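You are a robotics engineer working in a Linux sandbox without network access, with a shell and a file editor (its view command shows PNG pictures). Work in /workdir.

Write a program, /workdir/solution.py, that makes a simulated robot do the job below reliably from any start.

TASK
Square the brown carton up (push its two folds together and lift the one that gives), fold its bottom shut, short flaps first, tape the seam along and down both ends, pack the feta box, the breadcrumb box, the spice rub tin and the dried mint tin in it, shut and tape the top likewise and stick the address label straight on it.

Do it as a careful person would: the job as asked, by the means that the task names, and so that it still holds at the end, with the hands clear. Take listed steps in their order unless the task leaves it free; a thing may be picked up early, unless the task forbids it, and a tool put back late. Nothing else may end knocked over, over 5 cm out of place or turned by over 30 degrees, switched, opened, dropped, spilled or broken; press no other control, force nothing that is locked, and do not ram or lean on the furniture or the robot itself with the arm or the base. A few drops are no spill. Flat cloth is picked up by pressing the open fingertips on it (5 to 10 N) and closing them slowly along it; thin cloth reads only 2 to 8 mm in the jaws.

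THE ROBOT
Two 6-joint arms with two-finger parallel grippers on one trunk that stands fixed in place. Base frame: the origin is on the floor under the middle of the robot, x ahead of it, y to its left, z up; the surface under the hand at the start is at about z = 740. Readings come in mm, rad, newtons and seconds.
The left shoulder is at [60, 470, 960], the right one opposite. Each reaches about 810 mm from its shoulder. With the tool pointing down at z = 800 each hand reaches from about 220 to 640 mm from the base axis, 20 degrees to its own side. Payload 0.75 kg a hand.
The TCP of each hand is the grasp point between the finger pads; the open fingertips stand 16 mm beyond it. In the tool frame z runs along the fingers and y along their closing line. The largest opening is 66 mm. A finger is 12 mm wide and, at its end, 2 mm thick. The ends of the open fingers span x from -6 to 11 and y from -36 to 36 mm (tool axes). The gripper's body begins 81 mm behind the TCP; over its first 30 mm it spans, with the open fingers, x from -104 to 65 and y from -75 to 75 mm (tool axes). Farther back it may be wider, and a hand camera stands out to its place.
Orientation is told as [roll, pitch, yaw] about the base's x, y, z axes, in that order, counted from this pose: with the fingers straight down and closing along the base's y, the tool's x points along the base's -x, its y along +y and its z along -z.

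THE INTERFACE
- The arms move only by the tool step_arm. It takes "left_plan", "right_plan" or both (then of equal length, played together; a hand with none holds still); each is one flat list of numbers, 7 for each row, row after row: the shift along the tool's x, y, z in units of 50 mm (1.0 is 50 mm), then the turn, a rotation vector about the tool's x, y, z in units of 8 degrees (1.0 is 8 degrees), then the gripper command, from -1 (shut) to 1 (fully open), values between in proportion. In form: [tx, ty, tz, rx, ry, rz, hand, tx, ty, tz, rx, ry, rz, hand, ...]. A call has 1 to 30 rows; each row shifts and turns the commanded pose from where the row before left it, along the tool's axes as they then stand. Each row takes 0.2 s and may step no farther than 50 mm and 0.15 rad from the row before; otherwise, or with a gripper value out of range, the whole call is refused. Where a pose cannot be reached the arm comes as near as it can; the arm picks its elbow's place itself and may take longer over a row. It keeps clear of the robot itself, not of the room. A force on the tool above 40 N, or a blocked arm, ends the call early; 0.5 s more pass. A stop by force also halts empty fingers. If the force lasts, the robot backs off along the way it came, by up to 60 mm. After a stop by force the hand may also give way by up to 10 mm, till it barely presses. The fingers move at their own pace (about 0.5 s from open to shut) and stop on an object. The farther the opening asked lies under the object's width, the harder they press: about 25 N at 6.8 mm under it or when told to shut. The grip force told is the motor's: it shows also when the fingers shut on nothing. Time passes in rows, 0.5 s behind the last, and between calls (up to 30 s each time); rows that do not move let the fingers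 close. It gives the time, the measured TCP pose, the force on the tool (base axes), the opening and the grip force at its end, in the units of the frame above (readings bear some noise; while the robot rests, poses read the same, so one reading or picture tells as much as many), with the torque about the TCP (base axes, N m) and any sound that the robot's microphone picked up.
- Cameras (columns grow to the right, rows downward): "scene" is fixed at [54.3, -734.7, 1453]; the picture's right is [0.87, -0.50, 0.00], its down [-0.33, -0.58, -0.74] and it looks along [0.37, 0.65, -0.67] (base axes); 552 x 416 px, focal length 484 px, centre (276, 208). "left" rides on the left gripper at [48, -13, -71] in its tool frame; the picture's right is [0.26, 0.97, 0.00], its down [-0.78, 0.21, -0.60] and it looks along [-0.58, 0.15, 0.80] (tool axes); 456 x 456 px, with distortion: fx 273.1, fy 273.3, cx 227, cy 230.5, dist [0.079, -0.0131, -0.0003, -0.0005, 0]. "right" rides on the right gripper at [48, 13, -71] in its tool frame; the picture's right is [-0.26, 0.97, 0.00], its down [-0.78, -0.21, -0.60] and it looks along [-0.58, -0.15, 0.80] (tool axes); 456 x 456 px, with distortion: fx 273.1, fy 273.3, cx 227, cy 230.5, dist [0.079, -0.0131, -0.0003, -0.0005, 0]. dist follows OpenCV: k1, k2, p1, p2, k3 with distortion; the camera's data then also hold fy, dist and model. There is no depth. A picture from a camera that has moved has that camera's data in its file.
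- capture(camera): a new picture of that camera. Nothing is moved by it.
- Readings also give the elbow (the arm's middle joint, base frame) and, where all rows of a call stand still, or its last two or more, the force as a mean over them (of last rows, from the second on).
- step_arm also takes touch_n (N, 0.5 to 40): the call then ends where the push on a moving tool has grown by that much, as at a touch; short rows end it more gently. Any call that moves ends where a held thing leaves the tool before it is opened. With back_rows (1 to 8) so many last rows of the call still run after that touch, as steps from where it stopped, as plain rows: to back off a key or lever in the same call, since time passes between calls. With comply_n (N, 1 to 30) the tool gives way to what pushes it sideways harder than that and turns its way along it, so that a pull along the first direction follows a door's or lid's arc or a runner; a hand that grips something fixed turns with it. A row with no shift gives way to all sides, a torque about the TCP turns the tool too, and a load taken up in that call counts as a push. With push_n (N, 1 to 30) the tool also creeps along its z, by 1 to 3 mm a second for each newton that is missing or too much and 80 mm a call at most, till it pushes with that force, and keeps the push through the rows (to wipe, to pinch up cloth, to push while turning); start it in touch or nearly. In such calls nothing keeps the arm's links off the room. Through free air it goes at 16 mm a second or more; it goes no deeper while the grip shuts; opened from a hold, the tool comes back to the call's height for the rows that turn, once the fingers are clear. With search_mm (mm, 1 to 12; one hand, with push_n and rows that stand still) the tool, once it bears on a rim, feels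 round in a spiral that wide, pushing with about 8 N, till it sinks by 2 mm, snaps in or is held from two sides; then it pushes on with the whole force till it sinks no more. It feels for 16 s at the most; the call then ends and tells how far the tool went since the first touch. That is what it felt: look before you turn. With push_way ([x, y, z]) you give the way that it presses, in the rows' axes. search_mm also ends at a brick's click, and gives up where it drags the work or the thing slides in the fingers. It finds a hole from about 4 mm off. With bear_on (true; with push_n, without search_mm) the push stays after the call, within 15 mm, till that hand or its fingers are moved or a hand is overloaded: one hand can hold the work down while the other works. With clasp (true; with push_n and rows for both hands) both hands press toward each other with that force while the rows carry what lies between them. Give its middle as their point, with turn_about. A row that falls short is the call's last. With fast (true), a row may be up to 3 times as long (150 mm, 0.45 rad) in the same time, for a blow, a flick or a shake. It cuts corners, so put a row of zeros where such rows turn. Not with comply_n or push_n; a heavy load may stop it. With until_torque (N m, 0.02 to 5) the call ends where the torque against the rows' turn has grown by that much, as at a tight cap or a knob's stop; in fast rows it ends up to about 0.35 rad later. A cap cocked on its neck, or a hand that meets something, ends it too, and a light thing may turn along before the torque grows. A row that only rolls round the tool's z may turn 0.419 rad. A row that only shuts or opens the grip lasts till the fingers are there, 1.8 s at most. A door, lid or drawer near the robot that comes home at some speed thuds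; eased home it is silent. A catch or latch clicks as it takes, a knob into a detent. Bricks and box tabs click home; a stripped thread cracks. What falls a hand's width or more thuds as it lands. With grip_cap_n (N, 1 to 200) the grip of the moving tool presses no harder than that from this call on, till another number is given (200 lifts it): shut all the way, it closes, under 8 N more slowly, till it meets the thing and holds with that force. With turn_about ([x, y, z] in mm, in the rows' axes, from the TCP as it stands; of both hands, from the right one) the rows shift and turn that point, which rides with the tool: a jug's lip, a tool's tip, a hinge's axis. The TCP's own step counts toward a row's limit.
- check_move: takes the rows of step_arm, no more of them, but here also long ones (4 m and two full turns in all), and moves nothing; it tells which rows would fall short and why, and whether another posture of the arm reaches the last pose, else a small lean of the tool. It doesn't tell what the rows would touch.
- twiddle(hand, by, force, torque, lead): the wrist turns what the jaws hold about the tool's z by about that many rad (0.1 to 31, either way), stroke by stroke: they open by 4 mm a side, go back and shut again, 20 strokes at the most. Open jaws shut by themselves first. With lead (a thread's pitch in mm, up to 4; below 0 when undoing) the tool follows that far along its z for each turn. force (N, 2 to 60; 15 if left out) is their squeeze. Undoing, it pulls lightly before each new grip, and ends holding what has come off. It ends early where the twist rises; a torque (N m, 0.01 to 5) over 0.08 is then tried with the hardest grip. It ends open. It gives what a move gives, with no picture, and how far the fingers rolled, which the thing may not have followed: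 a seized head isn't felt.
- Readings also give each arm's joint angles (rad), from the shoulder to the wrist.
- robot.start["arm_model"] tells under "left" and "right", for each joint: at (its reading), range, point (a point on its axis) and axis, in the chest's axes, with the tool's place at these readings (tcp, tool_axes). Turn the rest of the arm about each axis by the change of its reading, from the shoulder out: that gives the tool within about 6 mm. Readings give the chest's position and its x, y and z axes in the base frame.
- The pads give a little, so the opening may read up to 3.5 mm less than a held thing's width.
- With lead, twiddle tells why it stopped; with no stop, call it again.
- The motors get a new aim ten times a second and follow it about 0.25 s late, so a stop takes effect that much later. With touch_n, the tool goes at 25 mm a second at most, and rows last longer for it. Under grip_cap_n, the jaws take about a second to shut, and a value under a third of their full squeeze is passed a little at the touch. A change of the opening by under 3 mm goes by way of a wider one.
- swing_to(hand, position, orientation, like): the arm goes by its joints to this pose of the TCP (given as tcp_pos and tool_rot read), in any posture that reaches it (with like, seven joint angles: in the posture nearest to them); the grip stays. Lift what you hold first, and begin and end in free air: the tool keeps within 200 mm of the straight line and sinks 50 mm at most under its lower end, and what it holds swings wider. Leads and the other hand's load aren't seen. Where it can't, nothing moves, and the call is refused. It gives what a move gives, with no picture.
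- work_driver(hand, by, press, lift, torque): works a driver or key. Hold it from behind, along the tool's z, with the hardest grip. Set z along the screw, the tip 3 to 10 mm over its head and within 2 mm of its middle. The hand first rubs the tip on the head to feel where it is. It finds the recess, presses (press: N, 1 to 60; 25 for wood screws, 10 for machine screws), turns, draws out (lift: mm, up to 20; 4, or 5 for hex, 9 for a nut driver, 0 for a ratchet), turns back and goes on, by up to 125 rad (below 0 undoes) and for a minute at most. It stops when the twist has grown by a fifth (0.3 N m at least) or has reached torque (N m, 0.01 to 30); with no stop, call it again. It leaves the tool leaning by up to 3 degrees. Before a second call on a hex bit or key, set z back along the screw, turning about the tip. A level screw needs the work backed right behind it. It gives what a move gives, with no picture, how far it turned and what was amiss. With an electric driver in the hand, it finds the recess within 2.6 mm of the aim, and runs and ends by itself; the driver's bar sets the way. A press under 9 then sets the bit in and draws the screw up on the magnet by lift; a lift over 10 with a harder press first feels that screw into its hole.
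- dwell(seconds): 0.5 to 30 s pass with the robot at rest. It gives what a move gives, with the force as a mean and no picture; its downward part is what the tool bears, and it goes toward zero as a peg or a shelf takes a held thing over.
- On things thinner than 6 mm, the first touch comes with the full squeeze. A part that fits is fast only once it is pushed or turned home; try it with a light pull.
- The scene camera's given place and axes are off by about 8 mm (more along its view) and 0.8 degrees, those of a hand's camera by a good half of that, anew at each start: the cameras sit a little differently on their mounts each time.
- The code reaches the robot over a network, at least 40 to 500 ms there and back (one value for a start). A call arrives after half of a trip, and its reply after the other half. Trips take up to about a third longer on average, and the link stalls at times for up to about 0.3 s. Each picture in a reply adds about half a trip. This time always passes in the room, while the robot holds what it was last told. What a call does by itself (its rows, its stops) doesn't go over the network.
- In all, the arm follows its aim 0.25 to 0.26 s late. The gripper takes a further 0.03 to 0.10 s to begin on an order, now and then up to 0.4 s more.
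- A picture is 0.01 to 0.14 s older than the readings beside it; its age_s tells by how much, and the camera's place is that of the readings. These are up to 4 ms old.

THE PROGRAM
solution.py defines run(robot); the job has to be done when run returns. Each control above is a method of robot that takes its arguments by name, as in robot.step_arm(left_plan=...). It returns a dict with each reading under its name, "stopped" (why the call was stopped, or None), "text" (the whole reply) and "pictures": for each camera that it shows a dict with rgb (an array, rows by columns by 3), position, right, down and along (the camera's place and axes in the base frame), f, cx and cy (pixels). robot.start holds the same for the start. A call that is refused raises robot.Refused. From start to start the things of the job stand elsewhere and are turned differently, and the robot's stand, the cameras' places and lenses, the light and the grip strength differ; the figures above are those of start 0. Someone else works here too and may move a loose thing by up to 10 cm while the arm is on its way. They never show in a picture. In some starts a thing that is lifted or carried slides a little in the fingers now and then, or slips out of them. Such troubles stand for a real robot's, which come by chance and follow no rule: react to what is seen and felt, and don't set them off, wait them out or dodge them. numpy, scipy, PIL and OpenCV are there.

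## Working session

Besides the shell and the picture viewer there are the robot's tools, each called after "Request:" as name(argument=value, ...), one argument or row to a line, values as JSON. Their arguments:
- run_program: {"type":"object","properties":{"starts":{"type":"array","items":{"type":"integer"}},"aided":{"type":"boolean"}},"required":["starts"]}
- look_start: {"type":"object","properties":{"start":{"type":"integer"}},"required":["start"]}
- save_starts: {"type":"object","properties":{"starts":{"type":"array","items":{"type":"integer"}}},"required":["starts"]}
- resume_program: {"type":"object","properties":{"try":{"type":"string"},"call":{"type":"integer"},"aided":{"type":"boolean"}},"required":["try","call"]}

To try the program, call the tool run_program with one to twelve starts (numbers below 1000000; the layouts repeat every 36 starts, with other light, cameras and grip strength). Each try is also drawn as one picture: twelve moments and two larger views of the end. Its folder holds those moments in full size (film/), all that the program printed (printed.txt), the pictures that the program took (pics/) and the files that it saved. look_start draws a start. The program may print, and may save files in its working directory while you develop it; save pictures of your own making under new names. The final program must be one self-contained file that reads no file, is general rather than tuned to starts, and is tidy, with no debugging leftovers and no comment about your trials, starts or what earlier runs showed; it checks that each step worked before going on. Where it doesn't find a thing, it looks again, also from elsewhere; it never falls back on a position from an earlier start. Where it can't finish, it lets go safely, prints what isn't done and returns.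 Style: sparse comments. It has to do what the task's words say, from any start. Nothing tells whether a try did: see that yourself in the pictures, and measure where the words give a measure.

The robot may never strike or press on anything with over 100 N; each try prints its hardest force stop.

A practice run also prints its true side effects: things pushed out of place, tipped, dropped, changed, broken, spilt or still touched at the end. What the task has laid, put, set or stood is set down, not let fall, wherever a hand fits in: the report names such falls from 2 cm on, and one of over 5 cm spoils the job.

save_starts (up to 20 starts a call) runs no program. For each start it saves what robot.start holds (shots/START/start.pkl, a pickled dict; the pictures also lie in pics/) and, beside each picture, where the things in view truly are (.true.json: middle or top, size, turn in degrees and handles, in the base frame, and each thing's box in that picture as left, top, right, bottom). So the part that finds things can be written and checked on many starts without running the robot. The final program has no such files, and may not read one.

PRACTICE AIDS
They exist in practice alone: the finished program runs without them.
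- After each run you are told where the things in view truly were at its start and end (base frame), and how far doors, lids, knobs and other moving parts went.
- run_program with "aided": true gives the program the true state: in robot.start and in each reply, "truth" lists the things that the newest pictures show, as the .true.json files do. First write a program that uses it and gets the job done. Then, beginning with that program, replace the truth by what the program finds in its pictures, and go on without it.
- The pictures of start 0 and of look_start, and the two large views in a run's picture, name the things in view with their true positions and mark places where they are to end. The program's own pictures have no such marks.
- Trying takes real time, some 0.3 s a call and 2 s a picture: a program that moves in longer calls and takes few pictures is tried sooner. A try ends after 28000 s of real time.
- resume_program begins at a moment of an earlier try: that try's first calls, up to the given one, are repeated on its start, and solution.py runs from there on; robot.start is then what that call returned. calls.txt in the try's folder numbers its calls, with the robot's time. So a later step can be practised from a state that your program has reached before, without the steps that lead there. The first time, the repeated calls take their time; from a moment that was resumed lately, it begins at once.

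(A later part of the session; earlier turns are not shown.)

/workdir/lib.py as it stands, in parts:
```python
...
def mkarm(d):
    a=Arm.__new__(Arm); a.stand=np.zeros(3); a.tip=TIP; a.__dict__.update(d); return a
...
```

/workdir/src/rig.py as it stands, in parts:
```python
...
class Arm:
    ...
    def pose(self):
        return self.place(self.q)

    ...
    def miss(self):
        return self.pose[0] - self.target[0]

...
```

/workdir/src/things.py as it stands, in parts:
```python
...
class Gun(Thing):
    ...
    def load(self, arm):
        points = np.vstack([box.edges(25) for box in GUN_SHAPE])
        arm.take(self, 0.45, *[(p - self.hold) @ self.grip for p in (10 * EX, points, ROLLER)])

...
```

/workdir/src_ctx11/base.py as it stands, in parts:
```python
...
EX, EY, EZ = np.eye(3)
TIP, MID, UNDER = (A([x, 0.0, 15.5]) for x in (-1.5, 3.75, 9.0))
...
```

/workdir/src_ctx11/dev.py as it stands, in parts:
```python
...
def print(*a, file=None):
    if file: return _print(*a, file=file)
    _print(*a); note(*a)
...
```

```bash
cd /workdir; cat > d5.py <<'E'
import sys; from lib import *
import collections
big=collections.defaultdict(list)
for d in sum((sorted(glob.glob(f'runs/{r}_*')) for r in ('061','063','065','066')),[]):
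  L=pickle.load(open(d+'/log.pkl','rb'))['log']
  for i,(n,name,kw,o,A_,*who) in enumerate(L):
    if 'left_tcp_pos' not in o or name=='capture': continue
    w=who[0][0] if who and who[0] else ''
    l,r=mkarm(A_['left']),mkarm(A_['right'])
    if w=='open_sleeve' and abs(l.push[2]+5)<.01 and abs(l.push[0])<.01:
        print(d[5:],n,'L',(l.pose[0]+l.pose[1]@(MID+EY*2)).round(1),l.miss[2].round(1),np.linalg.norm(l.force).round(),'R',(r.pose[0]+r.pose[1]@UNDER).round(1),r.miss[2].round(1),r.force.round())
    for a in (l,r):
        if a.hand+'_plan' in kw: big[w,a.hand].append(np.linalg.norm(a.force))
for k,v in sorted(big.items(),key=lambda kv:-max(kv[1]))[:16]: print(k,np.sort(v)[::-1][:8].round())
E
python3 d5.py
```

```text
061_start16 110 L [ 332.3 -109.7  753.8] 16.7 30.0 R [ 423.8 -520.2  741.1] 6.9 [-7. -0. 17.]
061_start16 111 L [ 332.9 -111.1  755. ] 17.9 26.0 R [ 420.9 -517.6  746.9] 1.0 [ 6. -3. -6.]
061_start16 112 L [ 333.  -111.1  755.1] 18.0 26.0 R [ 420.6 -517.6  747.7] 1.8 [-3.  0.  2.]
061_start16 113 L [ 332.9 -110.7  753.8] 16.7 25.0 R [ 420.4 -517.5  744.5] -1.4 [-6.  1.  3.]
061_start16 114 L [ 333.1 -111.4  754.5] 17.4 26.0 R [ 421.9 -518.   745. ] -1.0 [ 7. -2. -4.]
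061_start16 131 L [324.5 -92.7 745.4] 8.2 12.0 R [ 425.5 -503.4  741.1] 6.9 [-8. -2. 21.]
061_start16 132 L [324.5 -93.8 746.2] 9.0 13.0 R [ 423.  -500.8  744.2] -0.3 [ 6. -3. -5.]
061_start16 133 L [324.5 -93.8 746.2] 9.0 13.0 R [ 420.4 -499.   744.7] 0.3 [-6.  2.  3.]
061_start16 134 L [324.5 -93.8 746.2] 9.0 13.0 R [ 421.7 -498.7  744. ] -0.5 [-3.  0.  3.]
061_start16 135 L [324.4 -93.4 744.9] 7.8 12.0 R [ 424.3 -499.3  745.1] 0.6 [ 7. -2. -6.]
061_start25 61 L [465.  -32.6 738.2] 1.4 23.0 R [ 465.4 -458.6  742.4] 8.2 [-15.  -2.  21.]
061_start25 62 L [465.4 -33.2 739. ] 2.1 23.0 R [ 465.9 -456.9  748.8] 1.5 [ 7. -1. -5.]
061_start25 63 L [465.1 -32.9 737.7] 0.8 23.0 R [ 460.4 -454.1  747. ] -0.3 [-7.  0.  2.]
061_start25 64 L [465.5 -33.4 738.4] 1.6 22.0 R [ 463.3 -455.4  745.6] -1.7 [-6.  0.  3.]
061_start25 65 L [465.5 -33.4 738.4] 1.6 20.0 R [ 466.8 -456.   748.5] 1.2 [-2.  0. -4.]
061_start29 102 L [ 338.4 -135.4  738.4] 1.5 12.0 R [ 404.4 -559.3  741.6] 7.3 [-9.  2. 16.]
061_start29 103 L [ 337.3 -135.2  738. ] 1.1 18.0 R [ 404.4 -554.5  748.1] 1.7 [ 6. -4. -5.]
061_start29 104 L [ 337.5 -135.8  738.7] 1.9 17.0 R [ 402.7 -553.9  745.8] -0.6 [ 3. -2.  3.]
061_start29 105 L [ 337.5 -135.8  738.7] 1.9 19.0 R [ 403.4 -553.8  746.6] 0.2 [-6.  3.  2.]
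061_start29 106 L [ 337.5 -135.8  738.7] 1.9 18.0 R [ 403.8 -554.   746.2] -0.2 [-5.  2.  3.]
061_start29 124 L [ 304.4 -114.7  738.6] 1.6 13.0 R [ 410.8 -519.8  795.1] -0.0 [-1.  0.  3.]
061_start29 125 L [ 304.4 -114.7  738.6] 1.6 17.0 R [ 410.6 -515.3  790.2] 0.8 [ 2. -2.  3.]
061_start29 126 L [ 304.3 -114.3  737.4] 0.4 18.0 R [ 408.8 -514.9  788.9] -0.5 [0. 1. 2.]
061_start29 127 L [ 304.3 -114.3  737.4] 0.4 17.0 R [ 406.8 -514.9  788.6] -0.8 [-6.  2.  2.]
061_start29 128 L [ 304.3 -114.1  737.3] 0.3 17.0 R [ 409.8 -517.9  788.5] -0.9 [ 0. -0. -5.]
061_start29 154 L [ 304.7 -127.4  738.1] 1.1 11.0 R [ 429.6 -518.6  811.9] 0.1 [ 2. -1.  3.]
061_start29 155 L [ 303.8 -127.9  738.2] 1.2 14.0 R [ 428.  -515.9  809.6] 0.8 [ 1. -1.  2.]
061_start29 156 L [ 303.8 -127.9  738.2] 1.2 14.0 R [ 427.9 -515.2  809. ] 0.2 [-3.  1.  3.]
061_start29 157 L [ 303.4 -127.4  737.2] 0.2 20.0 R [ 430.2 -516.7  807.7] -1.1 [-8.  2.  2.]
061_start29 158 L [ 303.4 -127.4  737.2] 0.2 20.0 R [ 430.2 -516.7  807.7] -1.1 [ 6. -2. -4.]
061_start29 195 L [ 312.8 -162.   737.8] 1.1 20.0 R [ 480.1 -541.1  812.1] 0.3 [ 1. -1.  2.]
061_start29 196 L [ 312.8 -161.6  737.5] 0.8 21.0 R [ 479.  -538.4  809.7] -0.6 [10. -4. -3.]
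061_start29 197 L [ 313.  -162.2  738.3] 1.6 21.0 R [ 476.7 -536.3  810.5] 0.2 [10. -3. -4.]
061_start29 198 L [ 313.  -162.2  738.3] 1.6 20.0 R [ 477.4 -535.   810.7] 0.4 [-5.  1.  2.]
061_start29 199 L [ 313.  -162.2  738.3] 1.6 22.0 R [ 477.4 -535.   810.7] 0.4 [-5.  2.  1.]
061_start29 225 L [ 317.7 -162.6  737.2] 0.5 15.0 R [ 488.5 -547.8  796. ] 0.9 [ 2. -0.  2.]
061_start29 226 L [ 317.8 -162.9  737.6] 0.9 18.0 R [ 485.9 -544.8  791.6] 0.7 [ 2. -1.  3.]
061_start29 227 L [ 318.  -162.9  737.6] 1.0 19.0 R [ 486.3 -544.2  790.9] 0.0 [ 6. -2. -3.]
061_start29 228 L [ 318.  -162.9  737.6] 1.0 18.0 R [ 485.6 -543.   789.6] -1.2 [10. -3. -3.]
061_start29 229 L [ 318.  -162.9  737.6] 1.0 18.0 R [ 484.3 -542.8  790.9] 0.0 [ 9. -3. -4.]
061_start3 68 L [443.2 -24.9 738.3] 1.3 7.0 R [ 371.8 -444.   739.2] 5.0 [-13.  -3.  21.]
061_start3 69 L [443.5 -25.3 738.5] 1.5 15.0 R [ 372.7 -441.4  744.2] 0.2 [ 4. -2. -6.]
061_start7 58 L [422.8  66.8 737.4] 0.6 17.0 R [ 424.  -358.9  738.2] 3.9 [-11.  -5.  18.]
061_start7 59 L [423.1  66.5 737.7] 0.9 18.0 R [ 425.8 -355.7  743.1] 0.1 [ 4.  1. -6.]
061_start7 60 L [423.1  66.5 737.7] 0.9 19.0 R [ 422.5 -354.6  743.5] 0.6 [ 2.  1. -5.]
061_start7 61 L [422.7  66.8 736.6] -0.2 17.0 R [ 422.1 -355.2  743.3] 0.3 [ 3. -0. -4.]
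061_start7 62 L [422.7  66.8 736.6] -0.2 17.0 R [ 425.6 -355.9  743.7] 0.7 [ 5.  0. -4.]
063_start11 70 L [ 314.  -148.7  737.1] 0.3 15.0 R [ 593.6 -469.8  737.5] 1.7 [-11.   0.  11.]
063_start11 71 L [ 314.2 -149.1  737.2] 0.4 22.0 R [ 590.3 -468.5  742.8] -1.0 [17. -1. -4.]
063_start11 72 L [ 314.2 -149.1  737.2] 0.4 21.0 R [ 589.7 -468.9  742.9] -0.9 [-6. -0.  3.]
063_start11 73 L [ 314.4 -149.7  737.9] 1.1 20.0 R [ 593.4 -469.2  744.3] 0.5 [-15.   2.   3.]
063_start11 74 L [ 314.5 -149.7  738. ] 1.1 21.0 R [ 594.6 -468.7  744.8] 1.0 [ 7. -0. -4.]
063_start16 75 L [313.5 -85.4 738.3] 1.5 27.0 R [ 433.2 -498.1  740.9] 6.7 [-7.  0. 17.]
063_start16 76 L [313.9 -86.1 739.1] 2.2 26.0 R [ 431.8 -495.2  746.8] 1.0 [ 7. -2. -5.]
063_start16 77 L [313.7 -86.5 739.2] 2.3 26.0 R [ 428.7 -493.9  746.2] 0.5 [ 8. -3. -5.]
063_start16 78 L [313.7 -86.3 738.5] 1.7 25.0 R [ 427.9 -492.9  745.6] -0.1 [-6.  2.  3.]
063_start16 79 L [313.8 -86.6 738.9] 2.0 24.0 R [ 429.2 -493.5  744.7] -1.0 [-6.  2.  4.]
063_start25 61 L [465.5 -29.9 738.2] 1.4 25.0 R [ 465.2 -461.3  741.7] 7.5 [-14.  -2.  15.]
063_start25 62 L [466.  -30.5 738.9] 2.1 18.0 R [ 466.5 -456.2  749.9] 3.4 [ 6. -1. -5.]
063_start25 63 L [465.7 -30.1 737.7] 0.9 18.0 R [ 464.4 -456.7  748.7] 2.1 [ 2. -1.  2.]
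063_start25 64 L [465.7 -30.1 737.7] 0.9 18.0 R [ 462.4 -455.2  744.7] -1.9 [0. 1. 3.]
063_start25 65 L [465.7 -30.1 737.7] 0.9 18.0 R [ 464.6 -458.4  746.8] 0.2 [-1.  0. -5.]
063_start29 78 L [ 331.  -133.   737.3] 0.5 13.0 R [ 400.2 -554.3  740.5] 6.2 [-13.   3.  22.]
063_start29 79 L [ 330.7 -133.6  737.3] 0.5 24.0 R [ 398.5 -552.6  743.4] -1.9 [ 6. -3. -7.]
063_start29 80 L [ 330.9 -134.2  738.1] 1.2 23.0 R [ 398.  -550.2  745.6] 0.3 [ 7. -3. -5.]
063_start29 81 L [ 330.9 -134.2  738.1] 1.2 22.0 R [ 399.7 -550.7  746.7] 1.4 [-0.  0. -4.]
063_start29 82 L [ 330.8 -134.   737.4] 0.6 22.0 R [ 400.2 -550.9  746.8] 1.5 [-7.  2.  3.]
063_start3 67 L [437.1 -22.1 738.7] 1.6 19.0 R [ 378.6 -443.7  739.2] 5.0 [-13.  -2.  22.]
063_start3 68 L [436.8 -22.1 738.7] 1.7 16.0 R [ 379.1 -441.4  744.6] 0.5 [ 5. -1. -6.]
063_start3 69 L [436.8 -22.1 738.7] 1.7 15.0 R [ 377.2 -440.3  743.8] -0.3 [-3.  1.  2.]
063_start3 70 L [436.8 -22.1 738.7] 1.7 15.0 R [ 377.4 -440.1  743.8] -0.3 [-3.  1.  4.]
063_start3 71 L [436.8 -22.1 738.7] 1.7 15.0 R [ 379.3 -441.3  743.7] -0.4 [-3.  0.  3.]
063_start7 54 L [421.3  65.4 737.1] 0.2 17.0 R [ 423.7 -360.4  737.6] 3.4 [-9. -1. 11.]
063_start7 55 L [422.   64.8 737.7] 0.9 16.0 R [ 423.3 -358.5  743.4] 1.0 [ 2.  0. -6.]
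063_start7 56 L [422.   64.8 737.7] 0.9 17.0 R [ 423.4 -358.5  743.4] 1.0 [ 5.  1. -4.]
063_start7 57 L [422.   64.8 737.7] 0.9 17.0 R [ 421.1 -358.1  742.5] 0.0 [ 7.  0. -4.]
065_start11 71 L [ 315.3 -147.7  737.5] 0.7 22.0 R [ 591.7 -473.9  738.4] 2.6 [-16.   1.   7.]
065_start11 72 L [ 315.4 -147.2  736.3] -0.5 21.0 R [ 589.1 -472.6  744.2] -0.6 [15. -2. -5.]
065_start16 74 L [ 311.2 -108.9  737.9] 1.1 24.0 R [ 430.5 -520.1  741. ] 6.8 [-9.  1. 17.]
065_start16 75 L [ 311.5 -109.6  738.6] 1.8 23.0 R [ 430.  -517.9  746.6] 0.7 [ 7. -2. -6.]
065_start16 76 L [ 311.5 -109.6  738.6] 1.8 23.0 R [ 428.1 -516.5  746.7] 0.9 [ 6. -2. -5.]
065_start16 77 L [ 311.5 -109.6  738.6] 1.8 21.0 R [ 426.3 -516.2  744.9] -1.0 [-2.  1.  3.]
065_start16 78 L [ 311.7 -110.2  739.3] 2.5 21.0 R [ 426.7 -516.   744.2] -1.7 [ 3. -0. -5.]
065_start18 69 L [390.  -99.6 738.6] 1.7 23.0 R [ 381.  -527.1  738.9] 4.7 [-8. -0. 20.]
065_start18 70 L [ 390.2 -100.3  739.4] 2.5 21.0 R [ 381.7 -524.8  744.8] 1.1 [ 4. -2. -6.]
065_start18 71 L [ 390.3 -100.1  738.3] 1.4 21.0 R [ 378.6 -522.   743.4] -0.3 [-2.  0.  2.]
065_start18 72 L [ 390.3 -100.1  738.3] 1.4 20.0 R [ 380.9 -523.4  743.1] -0.6 [-4.  2.  4.]
065_start18 73 L [ 390.3 -100.1  738.3] 1.4 21.0 R [ 382.2 -525.1  743.1] -0.6 [ 4. -1. -4.]
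065_start2 68 L [ 367.  -137.3  739.2] 2.4 24.0 R [ 367.2 -563.9  738.4] 4.1 [-10.   2.  20.]
065_start2 69 L [ 365.7 -137.7  738. ] 1.1 20.0 R [ 368.2 -562.7  741.8] -1.4 [ 4. -3. -6.]
065_start2 70 L [ 365.8 -137.9  738.4] 1.5 20.0 R [ 367.9 -561.1  743.6] 0.4 [ 6. -3. -5.]
065_start25 60 L [463.1 -32.9 738.1] 1.3 16.0 R [ 465.7 -459.4  741.8] 7.6 [-12.  -2.  21.]
065_start25 61 L [463.9 -33.7 739.1] 2.2 18.0 R [ 465.2 -456.2  747.8] 1.1 [ 7. -1. -6.]
065_start25 62 L [463.9 -33.7 739.1] 2.2 18.0 R [ 462.1 -455.3  746.3] -0.4 [-2.  0.  3.]
065_start25 63 L [464.  -33.6 739. ] 2.2 18.0 R [ 461.8 -455.8  744.9] -1.7 [-5.  0.  2.]
065_start25 64 L [464.  -33.6 739. ] 2.2 18.0 R [ 465.4 -456.   747.2] 0.5 [-2. -0. -3.]
065_start26 66 L [ 420.2 -116.1  739.2] 2.4 25.0 R [ 401.4 -543.1  738.7] 4.5 [-7.  1. 14.]
065_start26 67 L [ 419.8 -117.6  740.1] 3.3 22.0 R [ 401.3 -538.5  743.6] 0.0 [ 5. -2. -5.]
066_start10 70 L [351.6 -24.4 737.8] 0.9 18.0 R [ 552.4 -400.   739.2] 5.0 [-9. -2. 10.]
066_start10 71 L [352.  -24.7 738.2] 1.3 19.0 R [ 550.7 -397.5  742.8] -1.2 [10.  0. -5.]
066_start10 72 L [352.  -24.7 738.2] 1.3 16.0 R [ 550.3 -396.5  744.4] 0.4 [11.  1. -6.]
066_start10 73 L [351.8 -24.3 737.1] 0.2 19.0 R [ 550.3 -398.5  743.9] -0.1 [-2.  1.  3.]
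066_start10 74 L [351.8 -24.3 737.1] 0.2 18.0 R [ 551.2 -399.1  744.3] 0.3 [-9. -0.  2.]
066_start14 79 L [406.3 -37.8 737.9] 0.9 16.0 R [ 337.  -459.3  741.5] 7.3 [-14.  -6.  37.]
066_start14 94 L [404.7 -38.5 738.1] 1.1 17.0 R [ 333.6 -460.3  741.2] 7.0 [-13.  -6.  34.]
066_start14 95 L [405.1 -39.1 738.9] 1.8 16.0 R [ 334.3 -455.8  747.4] -0.1 [ 5. -0. -7.]
066_start14 96 L [405.1 -39.1 738.9] 1.8 16.0 R [ 333.4 -455.   747.2] -0.3 [ 5. -1. -6.]
066_start14 97 L [405.1 -39.1 738.9] 1.8 17.0 R [ 333.8 -455.7  747.7] 0.2 [ 6. -1. -6.]
066_start15 96 L [ 308.9 -131.8  741.5] 4.6 27.0 R [ 438.5 -537.9  741. ] 6.7 [-11.   3.  15.]
066_start15 97 L [ 308.9 -132.2  741.8] 4.8 25.0 R [ 437.6 -535.7  745.7] 1.4 [ 7. -2. -5.]
066_start15 98 L [ 308.9 -132.2  741.8] 4.8 26.0 R [ 435.  -534.2  744.2] -0.1 [ 7. -3. -4.]
066_start15 99 L [ 308.9 -132.1  740.8] 3.9 25.0 R [ 435.7 -533.7  744.4] 0.1 [ 1. -0. -5.]
066_start15 100 L [ 308.9 -132.1  740.8] 3.9 26.0 R [ 436.5 -534.5  744.8] 0.5 [-7.  3.  3.]
066_start30 74 L [448.8 -60.2 737. ] -0.0 15.0 R [ 372.6 -479.6  740.6] 6.4 [-18.  -2.  29.]
066_start30 75 L [448.4 -60.6 737.4] 0.4 20.0 R [ 373.7 -476.3  745.2] -0.2 [ 4. -2. -6.]
066_start30 76 L [448.4 -60.6 737.4] 0.4 19.0 R [ 373.1 -476.8  745.9] 0.5 [ 4. -2. -7.]
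066_start52 75 L [314.3 -87.3 738.1] 1.3 23.0 R [ 431.8 -500.7  739.9] 5.6 [-11.   1.  17.]
066_start52 76 L [314.5 -87.6 738.5] 1.7 21.0 R [ 431.6 -498.2  744.7] 0.0 [ 6. -2. -5.]
066_start52 77 L [314.6 -88.5 738.7] 1.8 20.0 R [ 430.4 -496.   745.4] 0.7 [ 7. -2. -5.]
066_start52 78 L [314.6 -88.5 738.7] 1.8 19.0 R [ 429.7 -495.   744.6] -0.1 [-6.  2.  3.]
066_start52 79 L [314.6 -88.5 738.7] 1.8 20.0 R [ 430.5 -496.6  744. ] -0.6 [-7.  3.  2.]
066_start54 68 L [ 392.9 -102.8  737.7] 0.8 13.0 R [ 387. -530.  739.] 4.8 [-8.  0. 18.]
066_start54 69 L [ 393.2 -103.2  738.1] 1.3 22.0 R [ 386.8 -526.3  743.9] 0.1 [ 5. -3. -6.]
('open_sleeve', 'right') [40. 39. 37. 34. 32. 30. 30. 29.]
('open_sleeve', 'left') [37. 37. 33. 32. 31. 31. 30. 30.]
('drag', 'right') [35. 29. 28. 27. 27. 27. 26. 26.]
('hold_seam', 'left') [33. 33. 31. 31. 30. 30. 29. 29.]
('lay_label', 'left') [32. 31. 30. 20. 19. 19. 15. 15.]
('clasp_and_turn', 'left') [32. 31. 31. 31. 31. 30. 30. 30.]
('lay_gun_down', 'right') [30. 28. 24. 22. 21. 21. 20. 19.]
('pin_aside', 'left') [30. 29. 29. 29. 29. 28. 28. 28.]
('clasp_and_turn', 'right') [30. 29. 29. 28. 27. 26. 26. 25.]
('drag', 'left') [26. 26. 25. 25. 25. 24. 24. 23.]
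('fold_short_flaps', 'left') [24. 24. 22. 22. 21. 21. 21. 21.]
('lay_label', 'right') [23. 19. 17. 15. 15. 11. 10. 10.]
('draw_tape', 'right') [21. 20. 20. 20. 20. 20. 20. 20.]
('crease_short_flap', 'right') [21. 15. 15. 14. 14. 12. 12. 12.]
('calibrate', 'right') [20. 19. 19. 19. 18. 18. 18. 18.]
('set_down', 'right') [20. 19. 19. 18. 18. 17. 17. 17.]
```

```bash
cd /workdir; wc -l src/*.py; cat src/tape.py
```

```text
   120 src/base.py
    51 src/body.py
   158 src/calib.py
    39 src/cam.py
    74 src/carry.py
    93 src/dev.py
    30 src/exp63.py
   176 src/fold.py
    82 src/label.py
    61 src/main.py
   137 src/pack.py
   387 src/rig.py
   186 src/see.py
   175 src/square.py
   227 src/tape.py
   304 src/things.py
  2300 total
ASIDE = (430, -730, -5)
# How far the roller goes down the near end and the far one; the top's strip stops short of the bottom's.
TAPE_ENDS = {'bottom': (-50, -46), 'top': (-45, -37)}


def hold_seam(rig, box):
    left = rig.left
    ways = {(k, h): [at(box.at(-58, 0, z), lean(k, heading(box.turn + h)), 1.0, tip=UNDER) for z in (85, LID)]
            for k in (54, 60) for h in (0, 8, -8, 16, -16, -25)}
    pick, q = rig.choose(left, ways)
    rig.travel(left, q, 1.0)
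    rig.settle(left, tolerance=2.0)
    down = ways[pick][1]
    rig.go(left, down._replace(push=-EZ * 10), down._replace(push=-EZ * 22), speed=9)
    if left.miss[2] > 10:
        raise Failed('the flaps do not go flat')
    rig.world['carton'] = box.block(LID)


def reach_gun(rig, gun, height, grip=None):
    """Takes the right hand over the gun's place; returns by how much it has to be skewed to spare the wrist."""
    ways = {skew: [gun.skewed(skew).over(z) for z in (height, 0)] for skew in (0, 7, -7, 14, -14, 21, -21)}
    skew, q = rig.choose(rig.right, ways, (gun.name, 'table', 'carton'), enough=6)
    rig.travel(rig.right, q, grip, speed=24 if rig.right.load else 36)
    return skew


def take_gun(rig, gun):
    right = rig.right
    gun.hold, gun.grip = GUN_HOLD, GUN_GRIP
    skew = reach_gun(rig, gun, 100, grip_for(48))
    confirm(rig, gun, right, 30)
    rig.go(right, gun.skewed(skew).over(55))
    rig.settle(right)
    confirm(rig, gun, right, 14)
    gun.home = gun.pose if gun.home is None else gun.home
    rig.go(right, gun.skewed(skew).over(0), speed=10)
    rig.settle(right)
    rig.fingers(right, 0)
    if not 17 < right.opening < 27:
        rig.fingers(right, 48)
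        raise Failed('the tape gun is not in the hand')
    gun.place(gun.skewed(skew).pose)
    gun.load(right)
    del rig.world[gun.name]
    rig.go(right, gun.over(35), speed=10)


def lay_gun_down(rig, gun, pose):
    right = rig.right
    gun.place(pose)
    gun.place(gun.skewed(reach_gun(rig, gun, 35)).pose)
    rig.settle(right, tolerance=2.5)
    with contextlib.suppress(Stopped):
        rig.go(right, gun.over(0, 3), speed=6)
    right.unload()
    rig.world[gun.name] = gun.boxes()
    rig.play({right: right.wait(2)})
    rig.fingers(right, 44)
    rig.go(right, gun.over(45), speed=12)
    rig.go(right, gun.over(100))


def bring_gun(rig, gun, pose):
    """Sees to it that the gun lies at the pose, whether it is in the hand or elsewhere."""
    for _ in range(5):
        with recovering(rig):
            if not rig.right.load:
                take_gun(rig, gun)
            lay_gun_down(rig, gun, pose)
        if not rig.right.load:
            locate(rig, gun, [rig.look(rig.right)], 300)
            if math.dist(gun.pose[:2], pose[:2]) < 30 and abs(wrap(gun.turn - pose[2])) < 25:
                return
    raise Failed('the tape gun does not lie where it should')


def tape_colour(view):
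    hue, sat, val = cv2.split(cv2.cvtColor(view.rgb, cv2.COLOR_RGB2HSV).astype(np.float32))
    return np.clip((sat - 130) / 50, 0, 1) * (hue > 6) * (hue < 24) * (val > 25)


def gun_error(view, gun, pose):
    """How far the roller lies off along its axle, and the droop, from the tape's edges; None if unseen."""
    p, R = pose
    rows = A([(141, -59), (135, -58), (126, -56), (55, -39), (45, -42), (35, -43), (20, -41)], float)
    z = np.arange(-90.0, 91)
    points = np.dstack([np.repeat(rows[:, None], len(z), 1), np.tile(z, (len(rows), 1))])
    seen = view.sample(tape_colour(view), p + (points - gun.hold) @ gun.grip @ R.T)
    band = np.r_[[-1 / 20] * 10, [0] * 2, [1 / 45] * 45, [0] * 2, [-1 / 20] * 10]
    fits = [np.convolve(row, band, 'same') for row in seen]
    shift, droop = np.meshgrid(np.arange(-55, 30, 0.5), np.arange(-8, 20, 0.25))
    score = np.mean([np.interp(shift + (141 - x) * np.sin(np.radians(droop)), z, fit) for x, fit in zip(rows[:, 0], fits)], 0)
    score -= 0.0004 * np.abs(shift + 175 * np.sin(np.radians(droop)))
    if score.max() < 0.55:
        return None
    best = score > score.max() - 0.03
    return shift[best].mean(), droop[best].mean()


def pin_aside(rig, box):
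    left = rig.left
    rig.world['lane'] = [span((-330, 120), (-32, 32), (-100, 260)).moved(box.at(0, 0, 0), box.axes)]
    ways = {(k, h): [at(box.at(-62, 58, z), lean(k, heading(box.turn + h)), SHUT, tip=UNDER) for z in (LID + 25, LID)]
            for h in (-46, -38, -54, -30) for k in (56, 62)}
    pick, q = rig.choose(left, ways)
    del rig.world['lane']
    p, R = left.target
    rig.go(left, Stop(p + EZ * 10, R), Stop(p + EZ * 30, R), speed=10)
    rig.play({left: left.swing([q], 25, SHUT)})
    rig.settle(left, tolerance=2.0)
    rig.go(left, ways[pick][1]._replace(push=-EZ * 20), speed=8)


def aim_gun(rig, box, gun):
    right = rig.right
    way = [gun.on(box, 155, 45, 5), gun.on(box, 131, -50, 5), gun.on(box, 0, 12, 22), gun.on(box, -118, 12, 34), gun.on(box, -131, -48, 66)]
    rig.travel(right, rig.choose(right, {0: way}, ('carton', 'table', 'arm', 'leaflet'))[1], speed=24)
    for x, z in ((155, 45), (155, 45), (130, 70), (100, 50)):
        rig.go(right, gun.on(box, x, z, 5), speed=12)
        rig.settle(right, tolerance=2.5)
        error = gun_error(rig.look(rig.left), gun, right.pose)
        if error:
            gun.correct(*error)
            gun.load(right)
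            if abs(error[0]) < 8:
                return
    raise Failed('the roller of the tape gun is not in sight')


def start_tape(rig, box, gun):
    right, low = rig.right, TAPE_ENDS[box.side][0]
    rig.go(right, *gun.run(box, (155, 30, 5), (152, low, 5)), speed=14)
    for press in (8, 11, 13):
        rig.settle(right, tolerance=2.5)
        rig.heard.clear()
        rig.go(right, gun.on(box, 130.5, low, 5, press), speed=5, rest=2)
        rig.go(right, gun.on(box, 130.5, -10, 5, press, 4), speed=6)
        if 'rip' in rig.heard:
            return
        rig.go(right, *gun.run(box, (150, -10, 5), (150, low, 5)), speed=10)
    raise Failed('the tape does not take')


def draw_tape(rig, box, gun):
    """Over the near edge, along the seam and down the far end; tells whether the strip is in one piece."""
    right, low = rig.right, TAPE_ENDS[box.side][1]
    rig.heard.clear()
    rig.go(right, *gun.run(box, (127, 4, 5, 8, 1), (122, 15, 5, 8), (112, 14, 6, 6, -3), (102, 12, 8, 4, -11)), speed=4)
    rig.go(right, gun.on(box, 35, 12, 12, 4, -11), speed=9)
    pin_aside(rig, box)
    rig.go(right, *gun.run(box, (-50, 12, 15, 4, -11), (-100, 12, 18, 3, -9)), speed=9)
    level = right.miss[2]
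    for x in range(-113, -145, -5):
        rig.go(right, gun.on(box, x, 12, 19, 3, -9), speed=5)
        if right.miss[2] < level - 6:
            break
    rig.go(right, *gun.run(box, (-131, 3, 30, -1, -7), (-130.5, -2, 50, -5, -5), (-130.5, -4, 72, -7, -4),
                           (-130.5, -18, 70, -10, -4), (-130.5, -28, 68, -12, -3)), speed=7, turn=4)
    whole = 'snap' not in rig.heard
    rig.go(right, gun.on(box, -130.5, low, 66, -12, -3), speed=7, rest=1)
    rig.go(right, *gun.run(box, (-131, low + 2, 60, -6), (-165, low, 52), (-170, 60, 52)), speed=10, turn=4, rest=2)
    for z in (90, 130):
        if rig.heard[-1:] != ['snap']:
            rig.go(right, gun.on(box, -170, z, 45), speed=10, rest=4)
    if 'snap' not in rig.heard:
        raise Failed('the tape is not cut')
    return whole


def tear_off(rig, box, gun):
    """Lifts the gun from wherever it got stuck, which cuts the tape."""
    p, R = rig.right.target
    x, _, z = (p + R @ rig.right.tip - box.at(0, 0, LID)) @ box.axes
    if abs(x) < 200 and z < 40:
        x = x + 25 * np.sign(x) * (z < 5)
        rig.go(rig.right, *gun.run(box, (x, z, 20 if x > -110 else 55), (x, 45, 45), (x - 25, 130, 45)), speed=10, turn=4)


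def view_ends(rig, box):
    for arm, side in ((rig.left, -1), (rig.right, 1)):
        options = [(k, box.turn + 90 + 90 * side + h, 0) for k in (40, 48, 32, 56) for h in (0, -20, 20, -40, 40)]
        point_camera(rig, arm, box.at(side * 119, 0, -20), 270, options)
        yield rig.look(arm)


def shows_tape(views, box):
    """Whether the middle is yellower than the card beside it, all along the seam and down both ends."""
    def share(path, views):
        points = A([[box.at(x, y, z) for y in (-10, 10, -42, 42)] for x, z in path])
        colours = A([view.sample(cv2.blur(view.rgb, (3, 3)).astype(float), points) + 5 for view in views])
        warmth = np.log(colours[..., 0] / colours[..., 2])
        return ((warmth[..., :2].min(-1) - warmth[..., 2:].max(-1)).max(0) > 0.22).mean()

    ends = [share([(side * 118.5, z) for z in range(-4, -36, -5)], [view]) for side, view in zip((-1, 1), views)]
    return min(share([(x, LID) for x in range(-105, 106, 10)], views), *ends) > 0.85


def lay_strip(rig, box, gun):
    hold_seam(rig, box)
    take_gun(rig, gun)
    aim_gun(rig, box, gun)
    try:
        start_tape(rig, box, gun)
        return draw_tape(rig, box, gun)
    except Failed:
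        if rig.right.opening > 12:
            tear_off(rig, box, gun)
        raise


def tape_seam(rig, box, gun):
    for _ in range(6):
        whole = False
        with recovering(rig):
            whole = lay_strip(rig, box, gun)
            withdraw(rig, rig.left, EZ * 60 - box.e * 30)
            rig.travel(rig.left, PARKED, 1.0)
        if rig.right.load:
            bring_gun(rig, gun, gun.home if whole and box.side == 'top' else ASIDE)
        else:
            locate(rig, gun, reach=300)
        box.long = [90.0] * 2
        views = inspect(rig, box)[1]
        if whole and shows_tape([*view_ends(rig, box), *views], box):
            return
    raise Failed(f'the {box.side} seam is not taped')
```

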